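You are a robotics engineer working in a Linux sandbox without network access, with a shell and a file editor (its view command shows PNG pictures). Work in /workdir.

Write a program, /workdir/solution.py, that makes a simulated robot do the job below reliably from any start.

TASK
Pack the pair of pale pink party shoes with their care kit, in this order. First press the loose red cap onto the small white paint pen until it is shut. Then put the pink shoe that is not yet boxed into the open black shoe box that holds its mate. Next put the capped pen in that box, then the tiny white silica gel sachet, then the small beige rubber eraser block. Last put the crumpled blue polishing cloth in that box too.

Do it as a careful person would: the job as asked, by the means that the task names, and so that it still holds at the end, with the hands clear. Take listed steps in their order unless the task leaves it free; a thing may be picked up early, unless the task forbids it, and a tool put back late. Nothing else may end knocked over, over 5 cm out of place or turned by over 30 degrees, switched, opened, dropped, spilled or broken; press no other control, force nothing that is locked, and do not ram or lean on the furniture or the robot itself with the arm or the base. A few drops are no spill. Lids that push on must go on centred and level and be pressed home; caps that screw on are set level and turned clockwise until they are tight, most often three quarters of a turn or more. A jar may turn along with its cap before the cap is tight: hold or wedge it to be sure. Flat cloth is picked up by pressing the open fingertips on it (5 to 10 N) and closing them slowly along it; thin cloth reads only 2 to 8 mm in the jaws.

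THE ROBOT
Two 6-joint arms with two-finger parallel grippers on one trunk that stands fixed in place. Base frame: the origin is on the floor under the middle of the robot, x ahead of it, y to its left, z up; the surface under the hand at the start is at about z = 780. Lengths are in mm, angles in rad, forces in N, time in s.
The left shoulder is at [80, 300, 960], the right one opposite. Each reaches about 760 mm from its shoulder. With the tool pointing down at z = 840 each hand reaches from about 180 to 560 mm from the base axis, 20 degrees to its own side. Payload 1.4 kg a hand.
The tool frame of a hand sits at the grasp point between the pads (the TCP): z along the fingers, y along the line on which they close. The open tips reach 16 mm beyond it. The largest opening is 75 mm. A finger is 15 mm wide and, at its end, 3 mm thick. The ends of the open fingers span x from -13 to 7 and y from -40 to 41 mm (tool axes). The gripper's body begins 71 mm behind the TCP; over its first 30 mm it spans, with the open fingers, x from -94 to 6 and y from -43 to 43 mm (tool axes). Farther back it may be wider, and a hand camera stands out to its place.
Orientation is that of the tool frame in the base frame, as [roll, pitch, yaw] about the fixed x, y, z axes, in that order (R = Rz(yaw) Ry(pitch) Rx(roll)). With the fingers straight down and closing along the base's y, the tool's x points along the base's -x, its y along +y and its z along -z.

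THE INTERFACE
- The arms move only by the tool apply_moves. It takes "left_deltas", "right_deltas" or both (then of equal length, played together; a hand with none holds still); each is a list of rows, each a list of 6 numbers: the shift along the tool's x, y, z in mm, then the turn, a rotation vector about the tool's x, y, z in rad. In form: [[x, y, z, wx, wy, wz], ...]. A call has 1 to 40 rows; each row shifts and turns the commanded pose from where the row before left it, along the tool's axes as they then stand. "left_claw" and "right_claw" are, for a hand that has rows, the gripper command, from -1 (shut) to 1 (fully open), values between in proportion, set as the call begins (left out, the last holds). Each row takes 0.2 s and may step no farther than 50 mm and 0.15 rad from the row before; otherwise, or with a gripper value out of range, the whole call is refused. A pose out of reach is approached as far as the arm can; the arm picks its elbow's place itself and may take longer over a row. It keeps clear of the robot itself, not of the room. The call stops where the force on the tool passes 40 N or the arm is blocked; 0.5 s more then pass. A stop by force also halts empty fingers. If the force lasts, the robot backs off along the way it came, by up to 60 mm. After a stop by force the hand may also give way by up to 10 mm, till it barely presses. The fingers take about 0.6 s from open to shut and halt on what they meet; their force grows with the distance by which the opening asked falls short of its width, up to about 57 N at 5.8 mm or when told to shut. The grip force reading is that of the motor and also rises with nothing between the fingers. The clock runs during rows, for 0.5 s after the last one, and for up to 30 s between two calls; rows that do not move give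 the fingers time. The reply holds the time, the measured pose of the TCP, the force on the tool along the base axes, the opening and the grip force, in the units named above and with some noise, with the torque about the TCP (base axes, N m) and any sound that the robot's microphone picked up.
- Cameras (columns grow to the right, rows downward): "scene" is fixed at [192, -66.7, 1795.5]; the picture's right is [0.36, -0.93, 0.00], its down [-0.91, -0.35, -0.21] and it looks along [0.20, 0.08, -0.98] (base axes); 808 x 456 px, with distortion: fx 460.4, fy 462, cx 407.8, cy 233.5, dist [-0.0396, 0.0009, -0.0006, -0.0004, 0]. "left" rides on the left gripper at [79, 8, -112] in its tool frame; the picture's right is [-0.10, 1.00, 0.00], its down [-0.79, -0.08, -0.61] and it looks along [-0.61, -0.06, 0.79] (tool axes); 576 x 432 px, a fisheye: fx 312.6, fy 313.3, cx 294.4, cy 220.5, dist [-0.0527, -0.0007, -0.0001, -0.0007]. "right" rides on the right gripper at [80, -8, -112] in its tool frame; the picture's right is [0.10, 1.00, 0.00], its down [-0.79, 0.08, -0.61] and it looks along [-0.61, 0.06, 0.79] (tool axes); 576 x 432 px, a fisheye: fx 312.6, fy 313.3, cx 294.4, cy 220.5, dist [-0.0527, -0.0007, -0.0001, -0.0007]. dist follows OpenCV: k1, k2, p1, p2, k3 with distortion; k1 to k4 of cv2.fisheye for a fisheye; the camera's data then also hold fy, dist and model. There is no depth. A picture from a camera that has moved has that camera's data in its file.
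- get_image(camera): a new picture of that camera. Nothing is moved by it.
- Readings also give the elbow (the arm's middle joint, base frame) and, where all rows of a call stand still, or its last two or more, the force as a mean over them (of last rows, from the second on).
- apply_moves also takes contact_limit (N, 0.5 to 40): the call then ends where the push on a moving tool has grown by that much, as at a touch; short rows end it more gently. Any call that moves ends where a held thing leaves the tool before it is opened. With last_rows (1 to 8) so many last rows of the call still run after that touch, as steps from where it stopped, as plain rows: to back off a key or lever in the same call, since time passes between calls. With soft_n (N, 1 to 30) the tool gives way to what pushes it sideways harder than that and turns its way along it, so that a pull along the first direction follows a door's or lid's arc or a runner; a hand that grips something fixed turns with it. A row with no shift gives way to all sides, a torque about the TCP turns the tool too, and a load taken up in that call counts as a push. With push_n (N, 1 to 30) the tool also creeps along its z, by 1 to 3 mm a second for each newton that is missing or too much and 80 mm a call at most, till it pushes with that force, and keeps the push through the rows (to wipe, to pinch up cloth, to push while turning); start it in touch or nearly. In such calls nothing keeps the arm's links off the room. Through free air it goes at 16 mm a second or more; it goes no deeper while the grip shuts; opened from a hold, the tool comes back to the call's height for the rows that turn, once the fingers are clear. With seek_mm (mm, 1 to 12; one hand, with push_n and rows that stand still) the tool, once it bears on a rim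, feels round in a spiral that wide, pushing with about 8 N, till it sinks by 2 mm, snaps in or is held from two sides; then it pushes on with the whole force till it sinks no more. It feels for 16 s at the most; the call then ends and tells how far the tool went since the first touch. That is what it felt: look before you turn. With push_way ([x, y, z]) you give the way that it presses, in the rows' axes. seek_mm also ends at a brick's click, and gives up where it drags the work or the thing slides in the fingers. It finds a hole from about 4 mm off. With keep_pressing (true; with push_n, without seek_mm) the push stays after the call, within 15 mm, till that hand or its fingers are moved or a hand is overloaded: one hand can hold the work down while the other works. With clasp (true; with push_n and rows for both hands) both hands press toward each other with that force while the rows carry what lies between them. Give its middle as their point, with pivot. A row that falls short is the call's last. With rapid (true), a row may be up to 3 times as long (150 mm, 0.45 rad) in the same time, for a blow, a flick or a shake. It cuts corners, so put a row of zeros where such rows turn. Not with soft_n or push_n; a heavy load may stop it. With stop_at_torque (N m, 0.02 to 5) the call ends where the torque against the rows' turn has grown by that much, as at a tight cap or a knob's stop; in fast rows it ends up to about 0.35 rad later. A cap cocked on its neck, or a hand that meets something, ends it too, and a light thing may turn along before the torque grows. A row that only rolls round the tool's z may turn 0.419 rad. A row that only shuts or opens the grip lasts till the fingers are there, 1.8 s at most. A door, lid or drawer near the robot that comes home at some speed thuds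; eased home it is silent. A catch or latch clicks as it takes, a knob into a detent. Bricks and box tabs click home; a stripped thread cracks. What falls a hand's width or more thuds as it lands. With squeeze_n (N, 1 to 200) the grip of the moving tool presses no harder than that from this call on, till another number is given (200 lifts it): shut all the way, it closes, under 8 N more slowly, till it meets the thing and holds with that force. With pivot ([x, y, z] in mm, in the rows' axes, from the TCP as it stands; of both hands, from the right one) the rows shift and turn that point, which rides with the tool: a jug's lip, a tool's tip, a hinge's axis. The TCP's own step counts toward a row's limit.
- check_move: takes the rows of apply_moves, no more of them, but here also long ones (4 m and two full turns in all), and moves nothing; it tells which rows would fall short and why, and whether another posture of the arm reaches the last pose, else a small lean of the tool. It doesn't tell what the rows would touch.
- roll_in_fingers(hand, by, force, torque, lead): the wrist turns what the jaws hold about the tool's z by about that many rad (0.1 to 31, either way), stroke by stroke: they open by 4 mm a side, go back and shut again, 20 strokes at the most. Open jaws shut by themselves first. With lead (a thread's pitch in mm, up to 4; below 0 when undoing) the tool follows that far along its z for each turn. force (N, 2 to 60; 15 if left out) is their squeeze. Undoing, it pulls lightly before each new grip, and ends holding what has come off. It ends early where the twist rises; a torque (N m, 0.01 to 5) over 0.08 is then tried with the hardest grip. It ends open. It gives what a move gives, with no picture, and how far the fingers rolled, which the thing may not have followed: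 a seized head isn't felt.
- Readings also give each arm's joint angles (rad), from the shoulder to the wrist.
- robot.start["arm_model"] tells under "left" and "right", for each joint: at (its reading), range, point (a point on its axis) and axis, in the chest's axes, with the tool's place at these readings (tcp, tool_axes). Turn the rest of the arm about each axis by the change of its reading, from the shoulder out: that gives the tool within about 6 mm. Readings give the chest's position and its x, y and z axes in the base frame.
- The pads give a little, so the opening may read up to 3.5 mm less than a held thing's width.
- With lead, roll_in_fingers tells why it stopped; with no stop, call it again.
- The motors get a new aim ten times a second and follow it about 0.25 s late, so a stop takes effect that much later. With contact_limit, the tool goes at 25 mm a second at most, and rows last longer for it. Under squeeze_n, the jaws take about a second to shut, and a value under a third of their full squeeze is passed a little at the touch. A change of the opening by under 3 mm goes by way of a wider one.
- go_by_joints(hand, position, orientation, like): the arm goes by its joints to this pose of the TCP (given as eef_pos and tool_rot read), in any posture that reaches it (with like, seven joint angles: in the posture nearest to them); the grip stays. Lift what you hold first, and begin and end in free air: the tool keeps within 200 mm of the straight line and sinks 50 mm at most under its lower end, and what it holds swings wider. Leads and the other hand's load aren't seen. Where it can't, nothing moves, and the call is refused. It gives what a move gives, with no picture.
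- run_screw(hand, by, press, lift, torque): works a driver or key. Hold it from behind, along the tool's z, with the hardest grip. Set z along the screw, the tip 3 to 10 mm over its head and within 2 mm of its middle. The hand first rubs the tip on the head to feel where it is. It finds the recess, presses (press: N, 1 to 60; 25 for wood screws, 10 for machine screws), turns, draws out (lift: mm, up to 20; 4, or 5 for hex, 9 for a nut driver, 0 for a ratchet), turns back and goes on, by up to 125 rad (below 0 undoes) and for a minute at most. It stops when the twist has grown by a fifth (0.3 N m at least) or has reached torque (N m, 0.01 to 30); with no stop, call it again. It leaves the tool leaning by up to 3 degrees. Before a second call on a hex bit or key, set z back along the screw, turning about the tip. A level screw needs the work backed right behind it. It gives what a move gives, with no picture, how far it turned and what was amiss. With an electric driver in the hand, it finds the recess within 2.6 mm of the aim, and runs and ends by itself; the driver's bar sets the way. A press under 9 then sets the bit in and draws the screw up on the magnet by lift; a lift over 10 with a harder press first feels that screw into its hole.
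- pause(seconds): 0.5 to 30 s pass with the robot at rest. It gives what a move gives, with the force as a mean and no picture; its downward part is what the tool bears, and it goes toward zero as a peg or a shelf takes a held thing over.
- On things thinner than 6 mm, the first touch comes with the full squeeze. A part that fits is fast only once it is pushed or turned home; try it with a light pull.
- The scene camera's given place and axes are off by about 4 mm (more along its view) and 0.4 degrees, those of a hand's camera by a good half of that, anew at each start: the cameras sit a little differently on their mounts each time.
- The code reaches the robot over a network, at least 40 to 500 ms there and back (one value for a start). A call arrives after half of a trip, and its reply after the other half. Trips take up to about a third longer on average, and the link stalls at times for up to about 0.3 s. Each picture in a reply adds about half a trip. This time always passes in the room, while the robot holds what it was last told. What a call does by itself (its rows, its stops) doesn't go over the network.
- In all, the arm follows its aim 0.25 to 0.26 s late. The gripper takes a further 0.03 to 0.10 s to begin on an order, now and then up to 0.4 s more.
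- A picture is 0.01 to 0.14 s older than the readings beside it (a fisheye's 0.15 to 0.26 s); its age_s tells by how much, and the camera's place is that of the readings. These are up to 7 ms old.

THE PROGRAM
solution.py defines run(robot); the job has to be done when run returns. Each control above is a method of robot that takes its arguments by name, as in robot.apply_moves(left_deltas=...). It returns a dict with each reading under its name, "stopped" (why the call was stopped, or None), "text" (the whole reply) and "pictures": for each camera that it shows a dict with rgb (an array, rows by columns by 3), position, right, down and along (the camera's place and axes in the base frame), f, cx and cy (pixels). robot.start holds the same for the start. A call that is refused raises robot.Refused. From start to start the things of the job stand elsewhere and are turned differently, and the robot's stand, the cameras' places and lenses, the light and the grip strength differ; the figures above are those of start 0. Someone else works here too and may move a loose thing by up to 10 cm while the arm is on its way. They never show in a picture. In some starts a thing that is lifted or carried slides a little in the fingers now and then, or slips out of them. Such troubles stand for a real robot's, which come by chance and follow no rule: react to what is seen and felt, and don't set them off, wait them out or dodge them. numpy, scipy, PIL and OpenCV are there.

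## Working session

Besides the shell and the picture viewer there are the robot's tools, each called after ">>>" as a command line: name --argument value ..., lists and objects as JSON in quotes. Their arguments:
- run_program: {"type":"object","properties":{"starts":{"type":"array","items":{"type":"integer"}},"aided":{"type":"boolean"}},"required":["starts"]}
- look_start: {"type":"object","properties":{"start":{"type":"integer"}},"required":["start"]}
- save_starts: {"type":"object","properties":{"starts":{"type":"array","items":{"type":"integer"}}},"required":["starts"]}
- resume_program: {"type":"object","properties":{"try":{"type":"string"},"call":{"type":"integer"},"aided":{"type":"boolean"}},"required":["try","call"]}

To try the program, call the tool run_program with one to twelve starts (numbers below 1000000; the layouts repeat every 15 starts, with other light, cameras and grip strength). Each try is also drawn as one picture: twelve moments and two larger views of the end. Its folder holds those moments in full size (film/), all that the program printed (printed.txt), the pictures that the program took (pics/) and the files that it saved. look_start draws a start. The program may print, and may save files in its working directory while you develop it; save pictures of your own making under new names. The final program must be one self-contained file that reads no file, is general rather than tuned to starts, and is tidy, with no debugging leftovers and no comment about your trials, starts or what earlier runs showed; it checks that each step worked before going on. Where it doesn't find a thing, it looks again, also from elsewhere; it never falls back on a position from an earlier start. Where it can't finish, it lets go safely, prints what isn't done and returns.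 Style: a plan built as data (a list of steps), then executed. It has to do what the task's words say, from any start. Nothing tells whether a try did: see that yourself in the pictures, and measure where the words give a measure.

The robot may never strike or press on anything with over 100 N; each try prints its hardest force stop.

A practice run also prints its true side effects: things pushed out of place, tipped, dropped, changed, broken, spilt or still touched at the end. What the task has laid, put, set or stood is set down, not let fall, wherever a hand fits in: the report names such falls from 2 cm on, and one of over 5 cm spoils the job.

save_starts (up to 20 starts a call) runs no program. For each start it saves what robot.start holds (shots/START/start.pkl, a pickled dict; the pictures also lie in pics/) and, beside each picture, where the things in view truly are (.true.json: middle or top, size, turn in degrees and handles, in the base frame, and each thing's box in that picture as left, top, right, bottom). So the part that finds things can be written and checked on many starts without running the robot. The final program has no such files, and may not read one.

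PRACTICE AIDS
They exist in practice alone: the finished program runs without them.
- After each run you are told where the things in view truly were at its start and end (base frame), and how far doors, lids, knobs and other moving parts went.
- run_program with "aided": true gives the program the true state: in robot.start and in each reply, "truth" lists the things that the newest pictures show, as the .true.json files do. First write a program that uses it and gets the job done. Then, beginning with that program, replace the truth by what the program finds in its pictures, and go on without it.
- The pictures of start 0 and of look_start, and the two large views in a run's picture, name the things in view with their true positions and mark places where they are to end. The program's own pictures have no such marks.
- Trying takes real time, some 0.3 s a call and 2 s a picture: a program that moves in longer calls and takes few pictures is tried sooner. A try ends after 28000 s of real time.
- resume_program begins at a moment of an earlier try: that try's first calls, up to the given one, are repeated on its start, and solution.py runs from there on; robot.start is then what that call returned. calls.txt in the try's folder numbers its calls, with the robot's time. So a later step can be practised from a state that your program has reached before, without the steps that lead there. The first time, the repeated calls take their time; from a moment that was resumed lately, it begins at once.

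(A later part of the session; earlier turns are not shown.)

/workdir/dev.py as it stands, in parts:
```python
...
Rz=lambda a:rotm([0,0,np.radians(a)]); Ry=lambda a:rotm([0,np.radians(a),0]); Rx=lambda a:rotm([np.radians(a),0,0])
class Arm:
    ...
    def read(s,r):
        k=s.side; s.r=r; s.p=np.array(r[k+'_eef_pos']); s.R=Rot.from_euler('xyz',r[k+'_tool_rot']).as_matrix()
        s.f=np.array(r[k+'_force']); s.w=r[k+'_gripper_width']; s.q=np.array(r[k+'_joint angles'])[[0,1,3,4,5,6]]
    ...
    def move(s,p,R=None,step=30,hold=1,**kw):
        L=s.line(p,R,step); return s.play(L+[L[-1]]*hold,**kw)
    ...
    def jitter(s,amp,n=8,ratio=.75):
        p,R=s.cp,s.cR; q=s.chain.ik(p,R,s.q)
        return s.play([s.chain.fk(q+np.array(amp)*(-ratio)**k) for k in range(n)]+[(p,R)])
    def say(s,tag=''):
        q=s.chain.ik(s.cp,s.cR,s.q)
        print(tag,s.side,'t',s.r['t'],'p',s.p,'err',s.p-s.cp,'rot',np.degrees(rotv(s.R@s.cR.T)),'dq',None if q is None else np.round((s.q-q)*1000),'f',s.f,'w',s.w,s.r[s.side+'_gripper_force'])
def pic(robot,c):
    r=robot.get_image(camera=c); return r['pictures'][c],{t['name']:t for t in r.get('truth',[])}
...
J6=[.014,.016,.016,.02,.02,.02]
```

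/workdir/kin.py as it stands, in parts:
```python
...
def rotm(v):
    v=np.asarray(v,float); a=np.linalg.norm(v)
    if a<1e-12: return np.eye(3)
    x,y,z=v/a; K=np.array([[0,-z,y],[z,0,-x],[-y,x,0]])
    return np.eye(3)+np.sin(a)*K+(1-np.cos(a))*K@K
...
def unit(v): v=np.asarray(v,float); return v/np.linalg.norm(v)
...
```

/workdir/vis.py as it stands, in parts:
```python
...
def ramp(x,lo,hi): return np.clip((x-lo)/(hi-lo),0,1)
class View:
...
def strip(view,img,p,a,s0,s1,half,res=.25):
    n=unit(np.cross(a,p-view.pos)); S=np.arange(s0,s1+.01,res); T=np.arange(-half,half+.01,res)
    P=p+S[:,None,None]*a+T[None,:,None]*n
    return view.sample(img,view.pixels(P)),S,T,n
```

View /workdir/view/a.png

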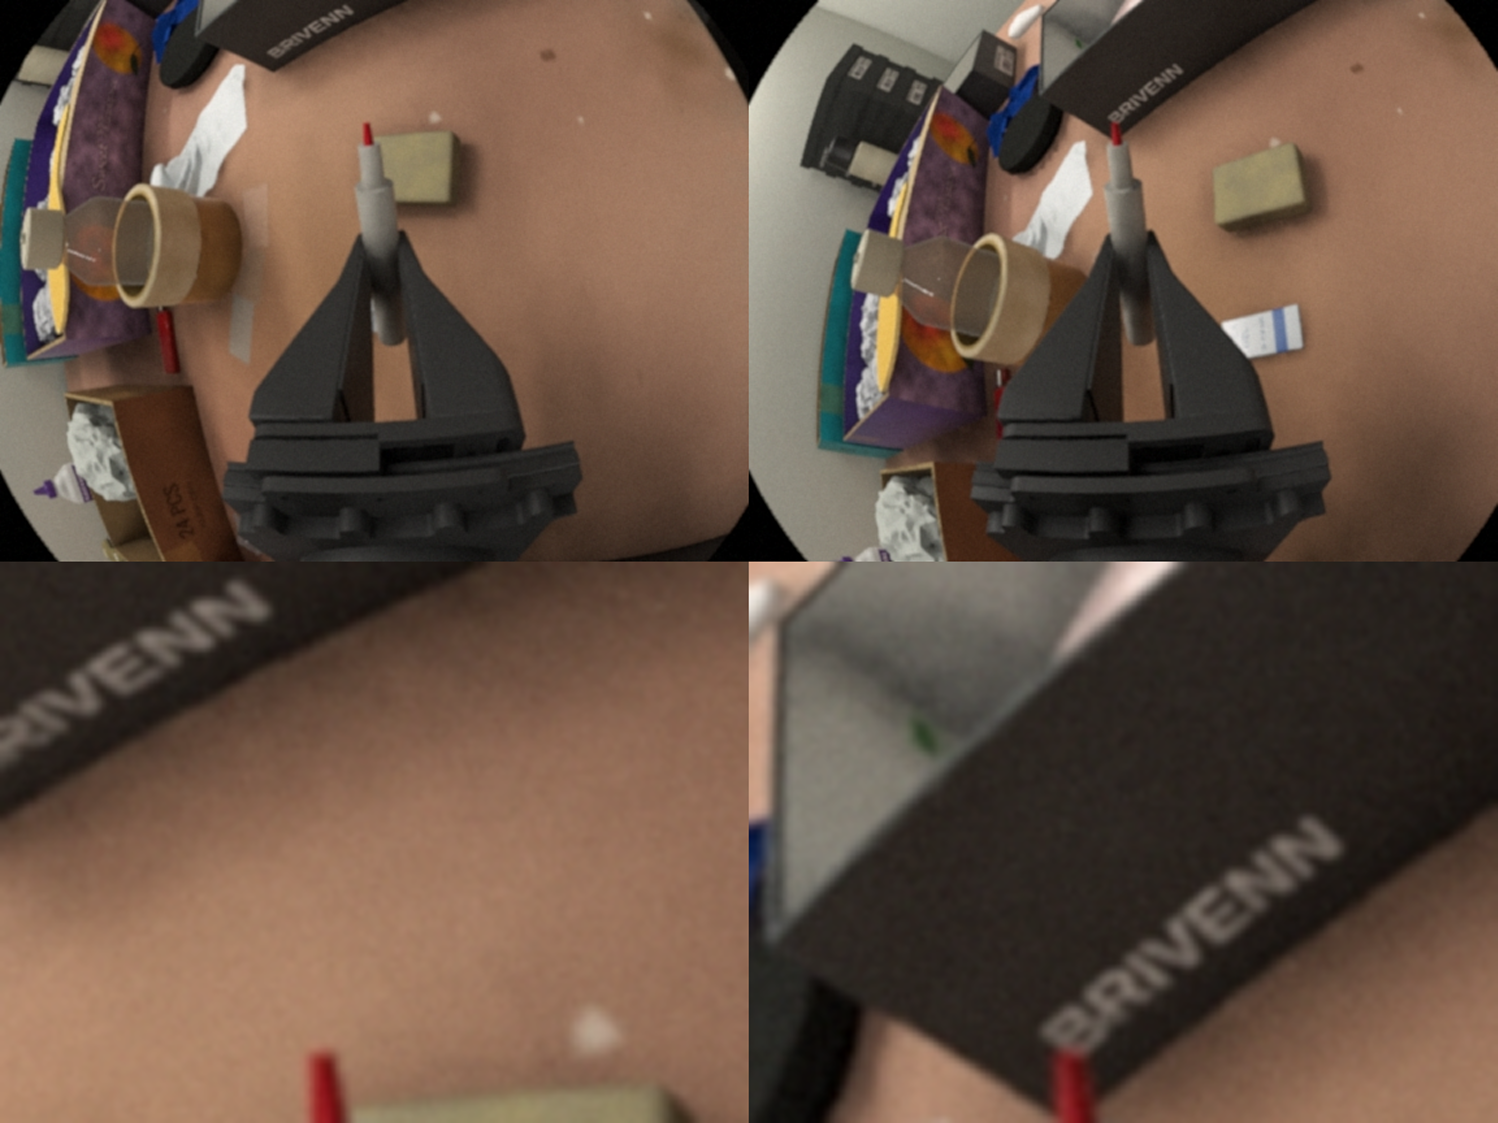

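```bash
cd /workdir; cat >> vis.py <<'E'
def box_mean(img,rows,cols): return cv2.blur(img,(cols|1,rows|1),borderType=cv2.BORDER_REPLICATE)
def find_nib(view,p,a,reach=16):
    red=ramp(view.tone[...,0],.15,.55)*ramp(view.rgb[...,0]-view.rgb[...,1],10,25)
    m,S,T,n=strip(view,red,p,a,-reach-8,reach+8,reach+4)
    core=box_mean(m,24,8); sc=core-(box_mean(m,30,32)*31*33-core*25*9)/(31*33-25*9)*1.5
    i,j=np.unravel_index(sc.argmax(),sc.shape)
    w=m[max(i-18,0):i+19,max(j-10,0):j+11]; w=np.where(w>.25*w.max(),w,0)
    s=(w.sum(1)@S[max(i-18,0):i+19])/w.sum(); t=(w.sum(0)@T[max(j-10,0):j+11])/w.sum()
    return float(sc.max()),p+s*a+t*n
def band(G,S,T,parts,offsets,slopes):
    """best (score, offset, slope); parts: (s0,s1,side offset,weight)"""
    best=np.zeros((len(slopes),len(offsets))); res=T[1]-T[0]
    for k,sl in enumerate(slopes):
        for s0,s1,r,w in parts:
            rows=np.nonzero((S>=s0)&(S<=s1))[0][::2]
            X=((offsets[None]+sl*S[rows,None]+r-T[0])/res).astype(np.float32); Y=np.repeat(rows[:,None],len(offsets),1).astype(np.float32)
            best[k]+=w*cv2.remap(G,X,Y,cv2.INTER_LINEAR).sum(0)*res*2
    k,j=np.unravel_index(best.argmax(),best.shape)
    return best[k,j],offsets[j],slopes[k]
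def find_mouth(view,p,a,reach=16,length=22):
    red=ramp(view.tone[...,0],.05,.75)*ramp(view.rgb[...,0]-view.rgb[...,1],5,20)
    m,S,T,n=strip(view,red,p,a,-reach-6,reach+length,reach+8)
    B=box_mean(m,20,44); sc=B[20:]-B[:-20]; i,j=np.unravel_index(sc.argmax(),sc.shape)
    s=S[i+10]; q=p+s*a+T[j]*n
    m,S,T,n=strip(view,red,q,a,-6,length+1,16)
    G=cv2.Sobel(m,cv2.CV_32F,1,0,ksize=3)/2
    sc2,t,sl=band(G,S,T,[(2,length,-6.9,1),(2,length,6.9,-1)],np.arange(-4,4,.1),np.arange(-.22,.22,.005))
    return float(sc.max()),sc2,q+t*n,unit(a+sl*n)
def pen_line(view,nib,a,reach=.2,length=70,slack=1.):
    m,S,T,n=strip(view,np.log(view.rgb+10),nib,a,-length-1,0,24)
    G=np.minimum(np.linalg.norm(cv2.Sobel(m,cv2.CV_32F,1,0,ksize=3)/2,axis=2),.5)
    sc,t,sl=band(G,S,T,[(-length,-20,-6.2,1),(-length,-20,6.2,1),(-14,-5,-3.5,1),(-14,-5,3.5,1)],np.arange(-slack,slack+.01,.1),np.arange(-reach,reach,.004))
    return sc,nib+t*n,unit(a+sl*n)
E
cat >> dev.py <<'E'
from vis import *
def gauge(robot,L,R,st):
    vl=View(pic(robot,'left')[0]); c,T=pic(robot,'right'); vr=View(c)
    a=L.R[:,0]; b=-R.R@st['cap_axis']
    s1,nibL=find_nib(vl,L.p+L.R@st['nib'],a,8)
    s2,nibL,aL=pen_line(vl,nibL,a,.08,40)
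    s3,s4,mL,bL=find_mouth(vl,R.p+R.R@st['mouth']+st['shift'],b)
    s5,s6,mR,bR=find_mouth(vr,R.p+R.R@st['mouth'],b,8)
    s7,nibR=find_nib(vr,nibL-st['shift'],a,12); s8,nibR,aR=pen_line(vr,nibR,a)
    nL=unit(np.cross(aL,nibL-vl.pos)); nR=unit(np.cross(bR,mR-vr.pos))
    gap=(mL-nibL)@aL-3.5
    dL=(mL-nibL)@nL; dR=(mR-nibR)@nR
    angL=bL@nL; angR=-aR@nR
    print('scores',np.array([s1,s2,s3,s4,s5,s6,s7,s8]),'gap %.1f dL %.2f dR %.2f angL %.1f angR %.1f'%(gap,dL,dR,np.degrees(angL),np.degrees(angR)))
    A=np.array([nL,nR,aL]); off=np.linalg.solve(A,[dL,dR,gap+3.5]); tilt=np.linalg.solve(A,[angL,angR,0])
    st['shift']=off-(R.p+R.R@st['mouth']-nibL)
    return off-3.5*aL,np.cross(aL,tilt),aL
def tell(robot):
    T=pic(robot,'left')[1]; T.update(pic(robot,'right')[1])
    p,c=T.get('paint pen'),T.get('pen cap'); print('  truth',p,c)
    if p and c: print('  dist',np.linalg.norm(np.array(p['centre'])-c['centre']))
E
cat > solution.py <<'E'
import sys; sys.path.insert(0,'/workdir')
from dev import *; from vis import *
def run(robot):
    L=Arm(robot,'left'); R=Arm(robot,'right')
    a=Rz(245)@Ry(-36)@[1,0,0]
    R0=R.R; p0=R.p
    R.move(p0+25*L.R[:,2]+5*a,rotm(L.R[:,1]*np.radians(-35))@R0); pic(robot,'left'); R.move(p0,R0); R.jitter(J6)
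    ax=np.array([np.sin(np.radians(25)),0,np.cos(np.radians(25))])
    st=dict(nib=np.array([45,0,10.]),cap_axis=ax,mouth=np.array([-3,0,0])+ax*25,shift=np.zeros(3))
    for g in(14,10,6,3,3):
        off,w,aL=gauge(robot,L,R,st)
        m=R.p+R.R@st['mouth']; Rn=rotm(-w)@R.R
        R.move(m-off+g*aL-Rn@st['mouth'],Rn); R.jitter(np.array(J6)*.8); R.say()
    off,w,aL=gauge(robot,L,R,st)
    for i in range(5):
        r=R.move(R.cp-8*aL,step=2); R.say('in'); L.read(r); L.say('   '); print([l for l in r['text'].split('\n') if not l.startswith(('left','right','chest'))]); tell(robot)
E
```

```text
(no output)
```

>>> resume_program --try "007_start1" --call 46 --aided true

```text
start 1: the program ran to its end; ended at 103 s after 41 calls; force stops 0; side effects: touch pen is still touched; touch pen/cap is still touched; picture: runs/009_start1/film.png
truly, at the start (base frame, mm): paint pen middle [345.0, 138.0, 786.0], turned -88.0 degrees; right party shoe middle [365.0, -221.0, 834.0], turned -103.0 degrees; open shoe box top [411.0, -57.0, 783.0], turned -92.0 degrees; silica gel sachet middle [495.0, 233.0, 781.0], turned -103.0 degrees; crepe eraser middle [462.0, 158.0, 788.0], turned -18.0 degrees; polishing cloth middle [700.0, -207.0, 788.0], its own corners [[702.0, -128.0, 803.0], [617.0, -239.0, 781.0], [664.0, -252.0, 791.0], [763.0, -201.0, 799.0]], 94% lying open; shoe brush middle [372.0, -378.0, 796.0], turned 20.0 degrees; hollow toe form middle [417.0, -233.0, 801.0], turned -103.0 degrees; ankle strap middle [295.0, -227.0, 841.0]; pink right shoe ankle chain middle [328.0, -181.0, 827.0], turned to 0.0 degrees (shut -70.0, open 70.0); foam half insole middle [503.0, -296.0, 784.0], its own corners [[454.0, -263.0, 784.0], [434.0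, -300.0, 784.0], [555.0, -331.0, 784.0], [569.0, -293.0, 784.0]], 100% lying open; worn insole middle [398.0, -413.0, 790.0], its own corners [[316.0, -395.0, 793.0], [298.0, -439.0, 790.0], [489.0, -403.0, 791.0], [494.0, -385.0, 786.0]], 100% lying open; short end of the ankle strap middle [270.0, -186.0, 866.0]; suede brush middle [464.0, -436.0, 790.0], turned 16.0 degrees; pink left shoe ankle chain middle [355.0, -119.0, 831.0], turned to 0.0 degrees (shut -70.0, open 70.0); ankle strap middle [336.0, -109.0, 847.0]
truly, at the end (base frame, mm): paint pen middle [426.0, 210.0, 921.0], turned -64.0 degrees; right party shoe middle [365.0, -221.0, 834.0], turned -103.0 degrees; open shoe box top [411.0, -57.0, 783.0], turned -92.0 degrees; silica gel sachet middle [495.0, 233.0, 781.0], turned -103.0 degrees; crepe eraser middle [462.0, 158.0, 788.0], turned -18.0 degrees; polishing cloth middle [700.0, -207.0, 788.0], its own corners [[702.0, -128.0, 803.0], [617.0, -239.0, 781.0], [664.0, -252.0, 791.0], [763.0, -201.0, 799.0]], 94% lying open; pen cap middle [411.0, 179.0, 945.0], turned -149.0 degrees; bottle cap middle [653.0, 147.0, 936.0], turned -90.0 degrees; screw-cap cleaner bottle middle [653.0, 147.0, 863.0], turned -90.0 degrees; masking tape middle [653.0, 149.0, 840.0], turned -90.0 degrees; packing tape middle [653.0, 150.0, 801.0], turned -90.0 degrees; shoe box middle [411.0, -57.0, 822.0], turned -92.0 degrees; short end of the ankle strap middle [306.0, -69.0, 870.0]; tissue paper middle [391.0, -53.0, 794.0], its own corners [[277.0, 28.0, 811.0], [274.0, -133.0, 784.0], [537.0, -140.0, 784.0], [448.0, 25.0, 843.0]], 94% lying open; left party shoe middle [403.0, -95.0, 838.0], turned -97.0 degrees; lid of the front GOLD EU 36 box middle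 [339.0, 502.0, 938.0], turned -89.0 degrees
truly, parts that move: pink right shoe ankle chain turns from -70 (shut) to 70 (open) degrees: 0 at the start, 0 to 0 on the way, 0 at the end; pink left shoe ankle chain turns from -70 (shut) to 70 (open) degrees: 0 at the start, 0 to 0 on the way, 0 at the end
70248944
in right t 96.5 p [404.2 157.6 955.3] err [-2.29 -3.07  1.56] rot [ 0.01 -0.06  0.45] dq [ -1. -15.  17.  -3.  -8.  -3.] f [-4.  -5.5  0.6] w 12.8 56.6
    left t 96.5 p [422.8 210.1 928.1] err [ 0.3  0.7 -0.2] rot [ 0.36 -0.17  0.06] dq [-0. -3. -0. -1.  7. -1.] f [ 2.5  0.2 -1.2] w 11.2 57.1
['t: 96.5']
  truth {'name': 'paint pen', 'centre': [421.0, 202.0, 925.0], 'size': [12.0, 12.0, 91.0], 'yaw': -66.0, 'tilt': 54, 'foot_top_z': [891.0, 959.0]} {'name': 'pen cap', 'centre': [401.0, 162.0, 956.0], 'size': [16.0, 14.0, 32.0], 'yaw': -149.0, 'tilt': 56, 'foot_top_z': [939.0, 973.0]}
  dist 54.415071441651165
in right t 98.5 p [407.5 162.8 952.4] err [-1.67 -3.73  3.4 ] rot [ 0.09 -0.12  0.28] dq [ -4. -21.  18.  -2.  -8.  -4.] f [-3.5 -4.8  2. ] w 12.8 57.1
    left t 98.5 p [425.4 213.9 925.6] err [ 2.9  4.5 -2.7] rot [ 1.44 -0.71  0.49] dq [ -5.  -3.  -0. -13.  25.  -1.] f [ 1.7  1.5 -1.7] w 11.2 56.9
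['t: 98.5']
  truth {'name': 'paint pen', 'centre': [424.0, 207.0, 922.0], 'size': [12.0, 12.0, 91.0], 'yaw': -65.0, 'tilt': 55, 'foot_top_z': [889.0, 955.0]} {'name': 'pen cap', 'centre': [405.0, 167.0, 953.0], 'size': [16.0, 14.0, 32.0], 'yaw': -149.0, 'tilt': 56, 'foot_top_z': [936.0, 970.0]}
  dist 54.055527006958314
in right t 100.5 p [410.5 170.9 947.3] err [-1.34 -1.49  3.04] rot [ 0.2 -0.2  0.5] dq [ -3. -11.  11.  -6. -11.  -5.] f [-2.2 -3.4  0.6] w 12.8 57.1
    left t 100.5 p [425.1 213.7 925.7] err [ 2.6  4.3 -2.6] rot [ 1.36 -0.62  0.57] dq [ -5.  -3.  -0. -11.  23.  -1.] f [ 0.9  1.1 -1.6] w 11.2 56.4
['t: 100.5']
  truth {'name': 'paint pen', 'centre': [423.0, 207.0, 922.0], 'size': [12.0, 12.0, 91.0], 'yaw': -65.0, 'tilt': 55, 'foot_top_z': [889.0, 956.0]} {'name': 'pen cap', 'centre': [408.0, 175.0, 948.0], 'size': [16.0, 14.0, 32.0], 'yaw': -149.0, 'tilt': 56, 'foot_top_z': [930.0, 965.0]}
  dist 43.87482193696061
in right t 102.4 p [413.5 175.2 944.8] err [-1.02 -3.05  5.28] rot [ 0.29 -0.41  0.46] dq [ -5. -20.  17.  -5.  -9.  -6.] f [-4.8 -7.   1.8] w 12.8 56.9
    left t 102.4 p [427.3 215.9 924.5] err [ 4.8  6.5 -3.8] rot [ 2.13 -1.12  0.79] dq [ -7.  -3.  -0. -21.  35.  -1.] f [ 2.2  1.9 -1.2] w 11.2 57.0
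['t: 102.4']
  truth {'name': 'paint pen', 'centre': [426.0, 210.0, 921.0], 'size': [12.0, 12.0, 91.0], 'yaw': -64.0, 'tilt': 56, 'foot_top_z': [888.0, 954.0]} {'name': 'pen cap', 'centre': [411.0, 179.0, 945.0], 'size': [16.0, 14.0, 32.0], 'yaw': -149.0, 'tilt': 56, 'foot_top_z': [928.0, 962.0]}
  dist 41.97618372363071
```

```bash
cd /workdir; ls; cat geo.py kin.py dev.py
```

```text
__pycache__
dev.py
geo.py
kin.py
mont.py
pics
runs
shots
solution.py
start0
view
vis.py
import numpy as np, cv2, pickle, json
def project(cam,P):
    P=np.asarray(P,float).reshape(-1,3)
    R=np.array([cam['right'],cam['down'],cam['along']],float)
    q=(P-np.array(cam['position']))@R.T
    d=cam['dist']
    x=q[:,0]/q[:,2]; y=q[:,1]/q[:,2]
    if cam['model']=='fisheye':
        r=np.hypot(q[:,0],q[:,1]); th=np.arctan2(r,q[:,2])
        thd=th*(1+d[0]*th**2+d[1]*th**4+d[2]*th**6+d[3]*th**8)
        s=thd/np.maximum(r,1e-9); xd=q[:,0]*s; yd=q[:,1]*s
    else:
        r2=x*x+y*y; k=1+d[0]*r2+d[1]*r2**2+d[4]*r2**3
        xd=x*k+2*d[2]*x*y+d[3]*(r2+2*x*x); yd=y*k+d[2]*(r2+2*y*y)+2*d[3]*x*y
    return np.stack([cam['f']*xd+cam['cx'],cam['fy']*yd+cam['cy']],1)
def ortho(cam,x0,x1,y0,y1,z,res=1.0):
    xs=np.arange(x1,x0,-res); ys=np.arange(y1,y0,-res)
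    X,Y=np.meshgrid(xs,ys,indexing='ij')
    uv=project(cam,np.stack([X,Y,np.full_like(X,z)],-1)).reshape(X.shape+(2,)).astype(np.float32)
    return cv2.remap(cam['rgb'],uv[...,0],uv[...,1],cv2.INTER_CUBIC)
def load(s): return pickle.load(open(f'/workdir/shots/{s}/start.pkl','rb'))
def truth(s,c='scene'): return {t['name']:t for t in json.load(open(f'/workdir/shots/{s}/pics/000_{c}.true.json'))['things']}
def loadpic(path):
    c=json.load(open(path+'.json')); c['rgb']=cv2.imread(path+'.png')[...,::-1].copy()
    for k in ('position','right','down','along','dist'): c[k]=np.array(c[k],float)
    return c
def corners(t):
    a=np.radians(t['yaw']); sx,sy,sz=t['size']; c=np.array(t['centre'])
    ex=np.array([np.cos(a),np.sin(a),0]); ey=np.array([-np.sin(a),np.cos(a),0])
    return np.array([c+i*sx/2*ex+j*sy/2*ey+[0,0,sz/2] for i,j in((1,1),(1,-1),(-1,-1),(-1,1))])
def overlay(cam,T,sc=1.5):
    im=cv2.resize(cam['rgb'][...,::-1].copy(),None,fx=sc,fy=sc,interpolation=cv2.INTER_CUBIC)
    def pl(P,closed=True,col=(0,255,0)):
        P=np.array(P,float)
        if closed: P=np.vstack([P,P[:1]])
        Q=np.vstack([np.linspace(P[i],P[i+1],12) for i in range(len(P)-1)])
        cv2.polylines(im,[(((project(cam,Q)+.5)*sc-.5)*16).astype(np.int32)],False,col,1,cv2.LINE_AA,4)
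    for n in('silica gel sachet','crepe eraser'):
        if n in T: pl(corners(T[n]))
    p=np.array(T['paint pen']['centre']); d=np.array([np.cos(.035),np.sin(.035),0])*45.5
    pl([p-d,p+d],False)
    b=T['open shoe box']; pl(corners(dict(centre=[b['top'][0],b['top'][1],822],size=[174,287,84],yaw=-92)))
    return im
import numpy as np
from scipy.spatial.transform import Rotation as Rot
def rotm(v):
    v=np.asarray(v,float); a=np.linalg.norm(v)
    if a<1e-12: return np.eye(3)
    x,y,z=v/a; K=np.array([[0,-z,y],[z,0,-x],[-y,x,0]])
    return np.eye(3)+np.sin(a)*K+(1-np.cos(a))*K@K
def rotv(R): return Rot.from_matrix(R).as_rotvec()
def unit(v): v=np.asarray(v,float); return v/np.linalg.norm(v)
DOWN=np.diag([-1.,1,-1])
class Chain:
    def __init__(s,start,side):
        m=start['arm_model'][side]; k=[0,1,3,4,5,6]
        C=np.array(start['chest axes']).T; c=np.array(start['chest position'])
        s.at=np.array(m['at'])[k]; s.lim=np.array(m['range'])[k]
        s.pt=np.array(m['point'])[k]@C.T+c; s.ax=np.array([unit(a) for a in np.array(m['axis'])[k]@C.T])
        s.p0=C@np.array(m['tcp'])+c; s.R0=Rot.from_matrix(C@np.array(m['tool_axes']).T).as_matrix()
    def fk(s,q,full=False):
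        R=np.eye(3); t=np.zeros(3); pts=[]; axs=[]
        for i in range(6):
            p=R@s.pt[i]+t; a=R@s.ax[i]; pts.append(p); axs.append(a)
            Q=rotm(a*(q[i]-s.at[i])); R=Q@R; t=Q@(t-p)+p
        p=R@s.p0+t
        if full: return p,R@s.R0,np.array(pts),np.array(axs)
        return p,R@s.R0
    def ik(s,p,R,q=None):
        q=np.array(s.at if q is None else q,float)
        for _ in range(40):
            p1,R1,pts,axs=s.fk(q,True)
            e=np.r_[p-p1,200*rotv(R@R1.T)]
            if np.linalg.norm(e)<.05: return q
            J=np.vstack([np.cross(axs,p1-pts).T,200*axs.T])
            d=np.linalg.solve(J.T@J+25*np.eye(6),J.T@e); d*=min(1,.4/np.abs(d).max())
            q=np.clip(q+d,s.lim[:,0],s.lim[:,1])
        return None
    def margin(s,q):
        lo=s.lim[:,0].copy(); lo[2]=.4
        return min((q-lo).min(),(s.lim[:,1]-q).min())
import numpy as np, json
from kin import *
from geo import project
np.set_printoptions(precision=2,suppress=True,linewidth=200)
Rz=lambda a:rotm([0,0,np.radians(a)]); Ry=lambda a:rotm([0,np.radians(a),0]); Rx=lambda a:rotm([np.radians(a),0,0])
class Arm:
    def __init__(s,robot,side):
        s.robot=robot; s.side=side; s.chain=Chain(robot.start,side); s.read(robot.start); s.sync()
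    def read(s,r):
        k=s.side; s.r=r; s.p=np.array(r[k+'_eef_pos']); s.R=Rot.from_euler('xyz',r[k+'_tool_rot']).as_matrix()
        s.f=np.array(r[k+'_force']); s.w=r[k+'_gripper_width']; s.q=np.array(r[k+'_joint angles'])[[0,1,3,4,5,6]]
    def sync(s): s.cp,s.cR=s.p.copy(),s.R.copy()
    def rows(s,poses):
        out=[]
        for p,R in poses:
            out.append([float(x) for x in np.r_[s.cR.T@(p-s.cp),rotv(s.cR.T@R)]]); s.cp,s.cR=np.array(p,float),R
        return out
    def play(s,poses,claw=None,**kw):
        rows=s.rows(poses)
        for i in range(0,len(rows),40):
            a={s.side+'_deltas':rows[i:i+40]}
            if claw is not None: a[s.side+'_claw']=float(claw)
            r=s.robot.apply_moves(**a,**kw); s.read(r)
            if r['stopped']: print('  STOP',r['stopped']); s.sync(); break
        return r
    def line(s,p,R=None,step=30,turn=.12):
        R=s.cR if R is None else R; p=np.array(p,float); w=rotv(s.cR.T@R)
        n=max(1,int(np.ceil(max(np.linalg.norm(p-s.cp)/step,np.linalg.norm(w)/turn))))
        return [(s.cp+(p-s.cp)*k/n,s.cR@rotm(w*k/n)) for k in range(1,n+1)]
    def move(s,p,R=None,step=30,hold=1,**kw):
        L=s.line(p,R,step); return s.play(L+[L[-1]]*hold,**kw)
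    def swing(s,p,R,**kw):
        q0=s.chain.ik(s.cp,s.cR,s.q); q1=s.chain.ik(p,R,q0)
        n=int(np.abs(q1-q0).max()/.06)+1
        L=[s.chain.fk(q0+(q1-q0)*k/n) for k in range(1,n)]+[(np.array(p,float),R)]*2
        return s.play(L,**kw)
    def grip(s,w,n=5,**kw): return s.play([(s.cp,s.cR)]*n,claw=max(-1,w/37.5-1),**kw)
    def jitter(s,amp,n=8,ratio=.75):
        p,R=s.cp,s.cR; q=s.chain.ik(p,R,s.q)
        return s.play([s.chain.fk(q+np.array(amp)*(-ratio)**k) for k in range(n)]+[(p,R)])
    def say(s,tag=''):
        q=s.chain.ik(s.cp,s.cR,s.q)
        print(tag,s.side,'t',s.r['t'],'p',s.p,'err',s.p-s.cp,'rot',np.degrees(rotv(s.R@s.cR.T)),'dq',None if q is None else np.round((s.q-q)*1000),'f',s.f,'w',s.w,s.r[s.side+'_gripper_force'])
def pic(robot,c):
    r=robot.get_image(camera=c); return r['pictures'][c],{t['name']:t for t in r.get('truth',[])}
def wrench(A):
    p,R,pts,axs=A.chain.fk(A.q,True); J=np.vstack([np.cross(axs,p-pts).T/1000,axs.T])
    return J.T@np.r_[A.f,A.r[A.side+'_moment']]
J6=[.014,.016,.016,.02,.02,.02]
from vis import *
def gauge(robot,L,R,st):
    vl=View(pic(robot,'left')[0]); c,T=pic(robot,'right'); vr=View(c)
    a=L.R[:,0]; b=-R.R@st['cap_axis']
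    s1,nibL=find_nib(vl,L.p+L.R@st['nib'],a,8)
    s2,nibL,aL=pen_line(vl,nibL,a,.08,40)
    s3,s4,mL,bL=find_mouth(vl,R.p+R.R@st['mouth']+st['shift'],b)
    s5,s6,mR,bR=find_mouth(vr,R.p+R.R@st['mouth'],b,8)
    s7,nibR=find_nib(vr,nibL-st['shift'],a,12); s8,nibR,aR=pen_line(vr,nibR,a)
    nL=unit(np.cross(aL,nibL-vl.pos)); nR=unit(np.cross(bR,mR-vr.pos))
    gap=(mL-nibL)@aL-3.5
    dL=(mL-nibL)@nL; dR=(mR-nibR)@nR
    angL=bL@nL; angR=-aR@nR
    print('scores',np.array([s1,s2,s3,s4,s5,s6,s7,s8]),'gap %.1f dL %.2f dR %.2f angL %.1f angR %.1f'%(gap,dL,dR,np.degrees(angL),np.degrees(angR)))
    A=np.array([nL,nR,aL]); off=np.linalg.solve(A,[dL,dR,gap+3.5]); tilt=np.linalg.solve(A,[angL,angR,0])
    st['shift']=off-(R.p+R.R@st['mouth']-nibL)
    return off-3.5*aL,np.cross(aL,tilt),aL
def tell(robot):
    T=pic(robot,'left')[1]; T.update(pic(robot,'right')[1])
    p,c=T.get('paint pen'),T.get('pen cap'); print('  truth',p,c)
    if p and c: print('  dist',np.linalg.norm(np.array(p['centre'])-c['centre']))
```

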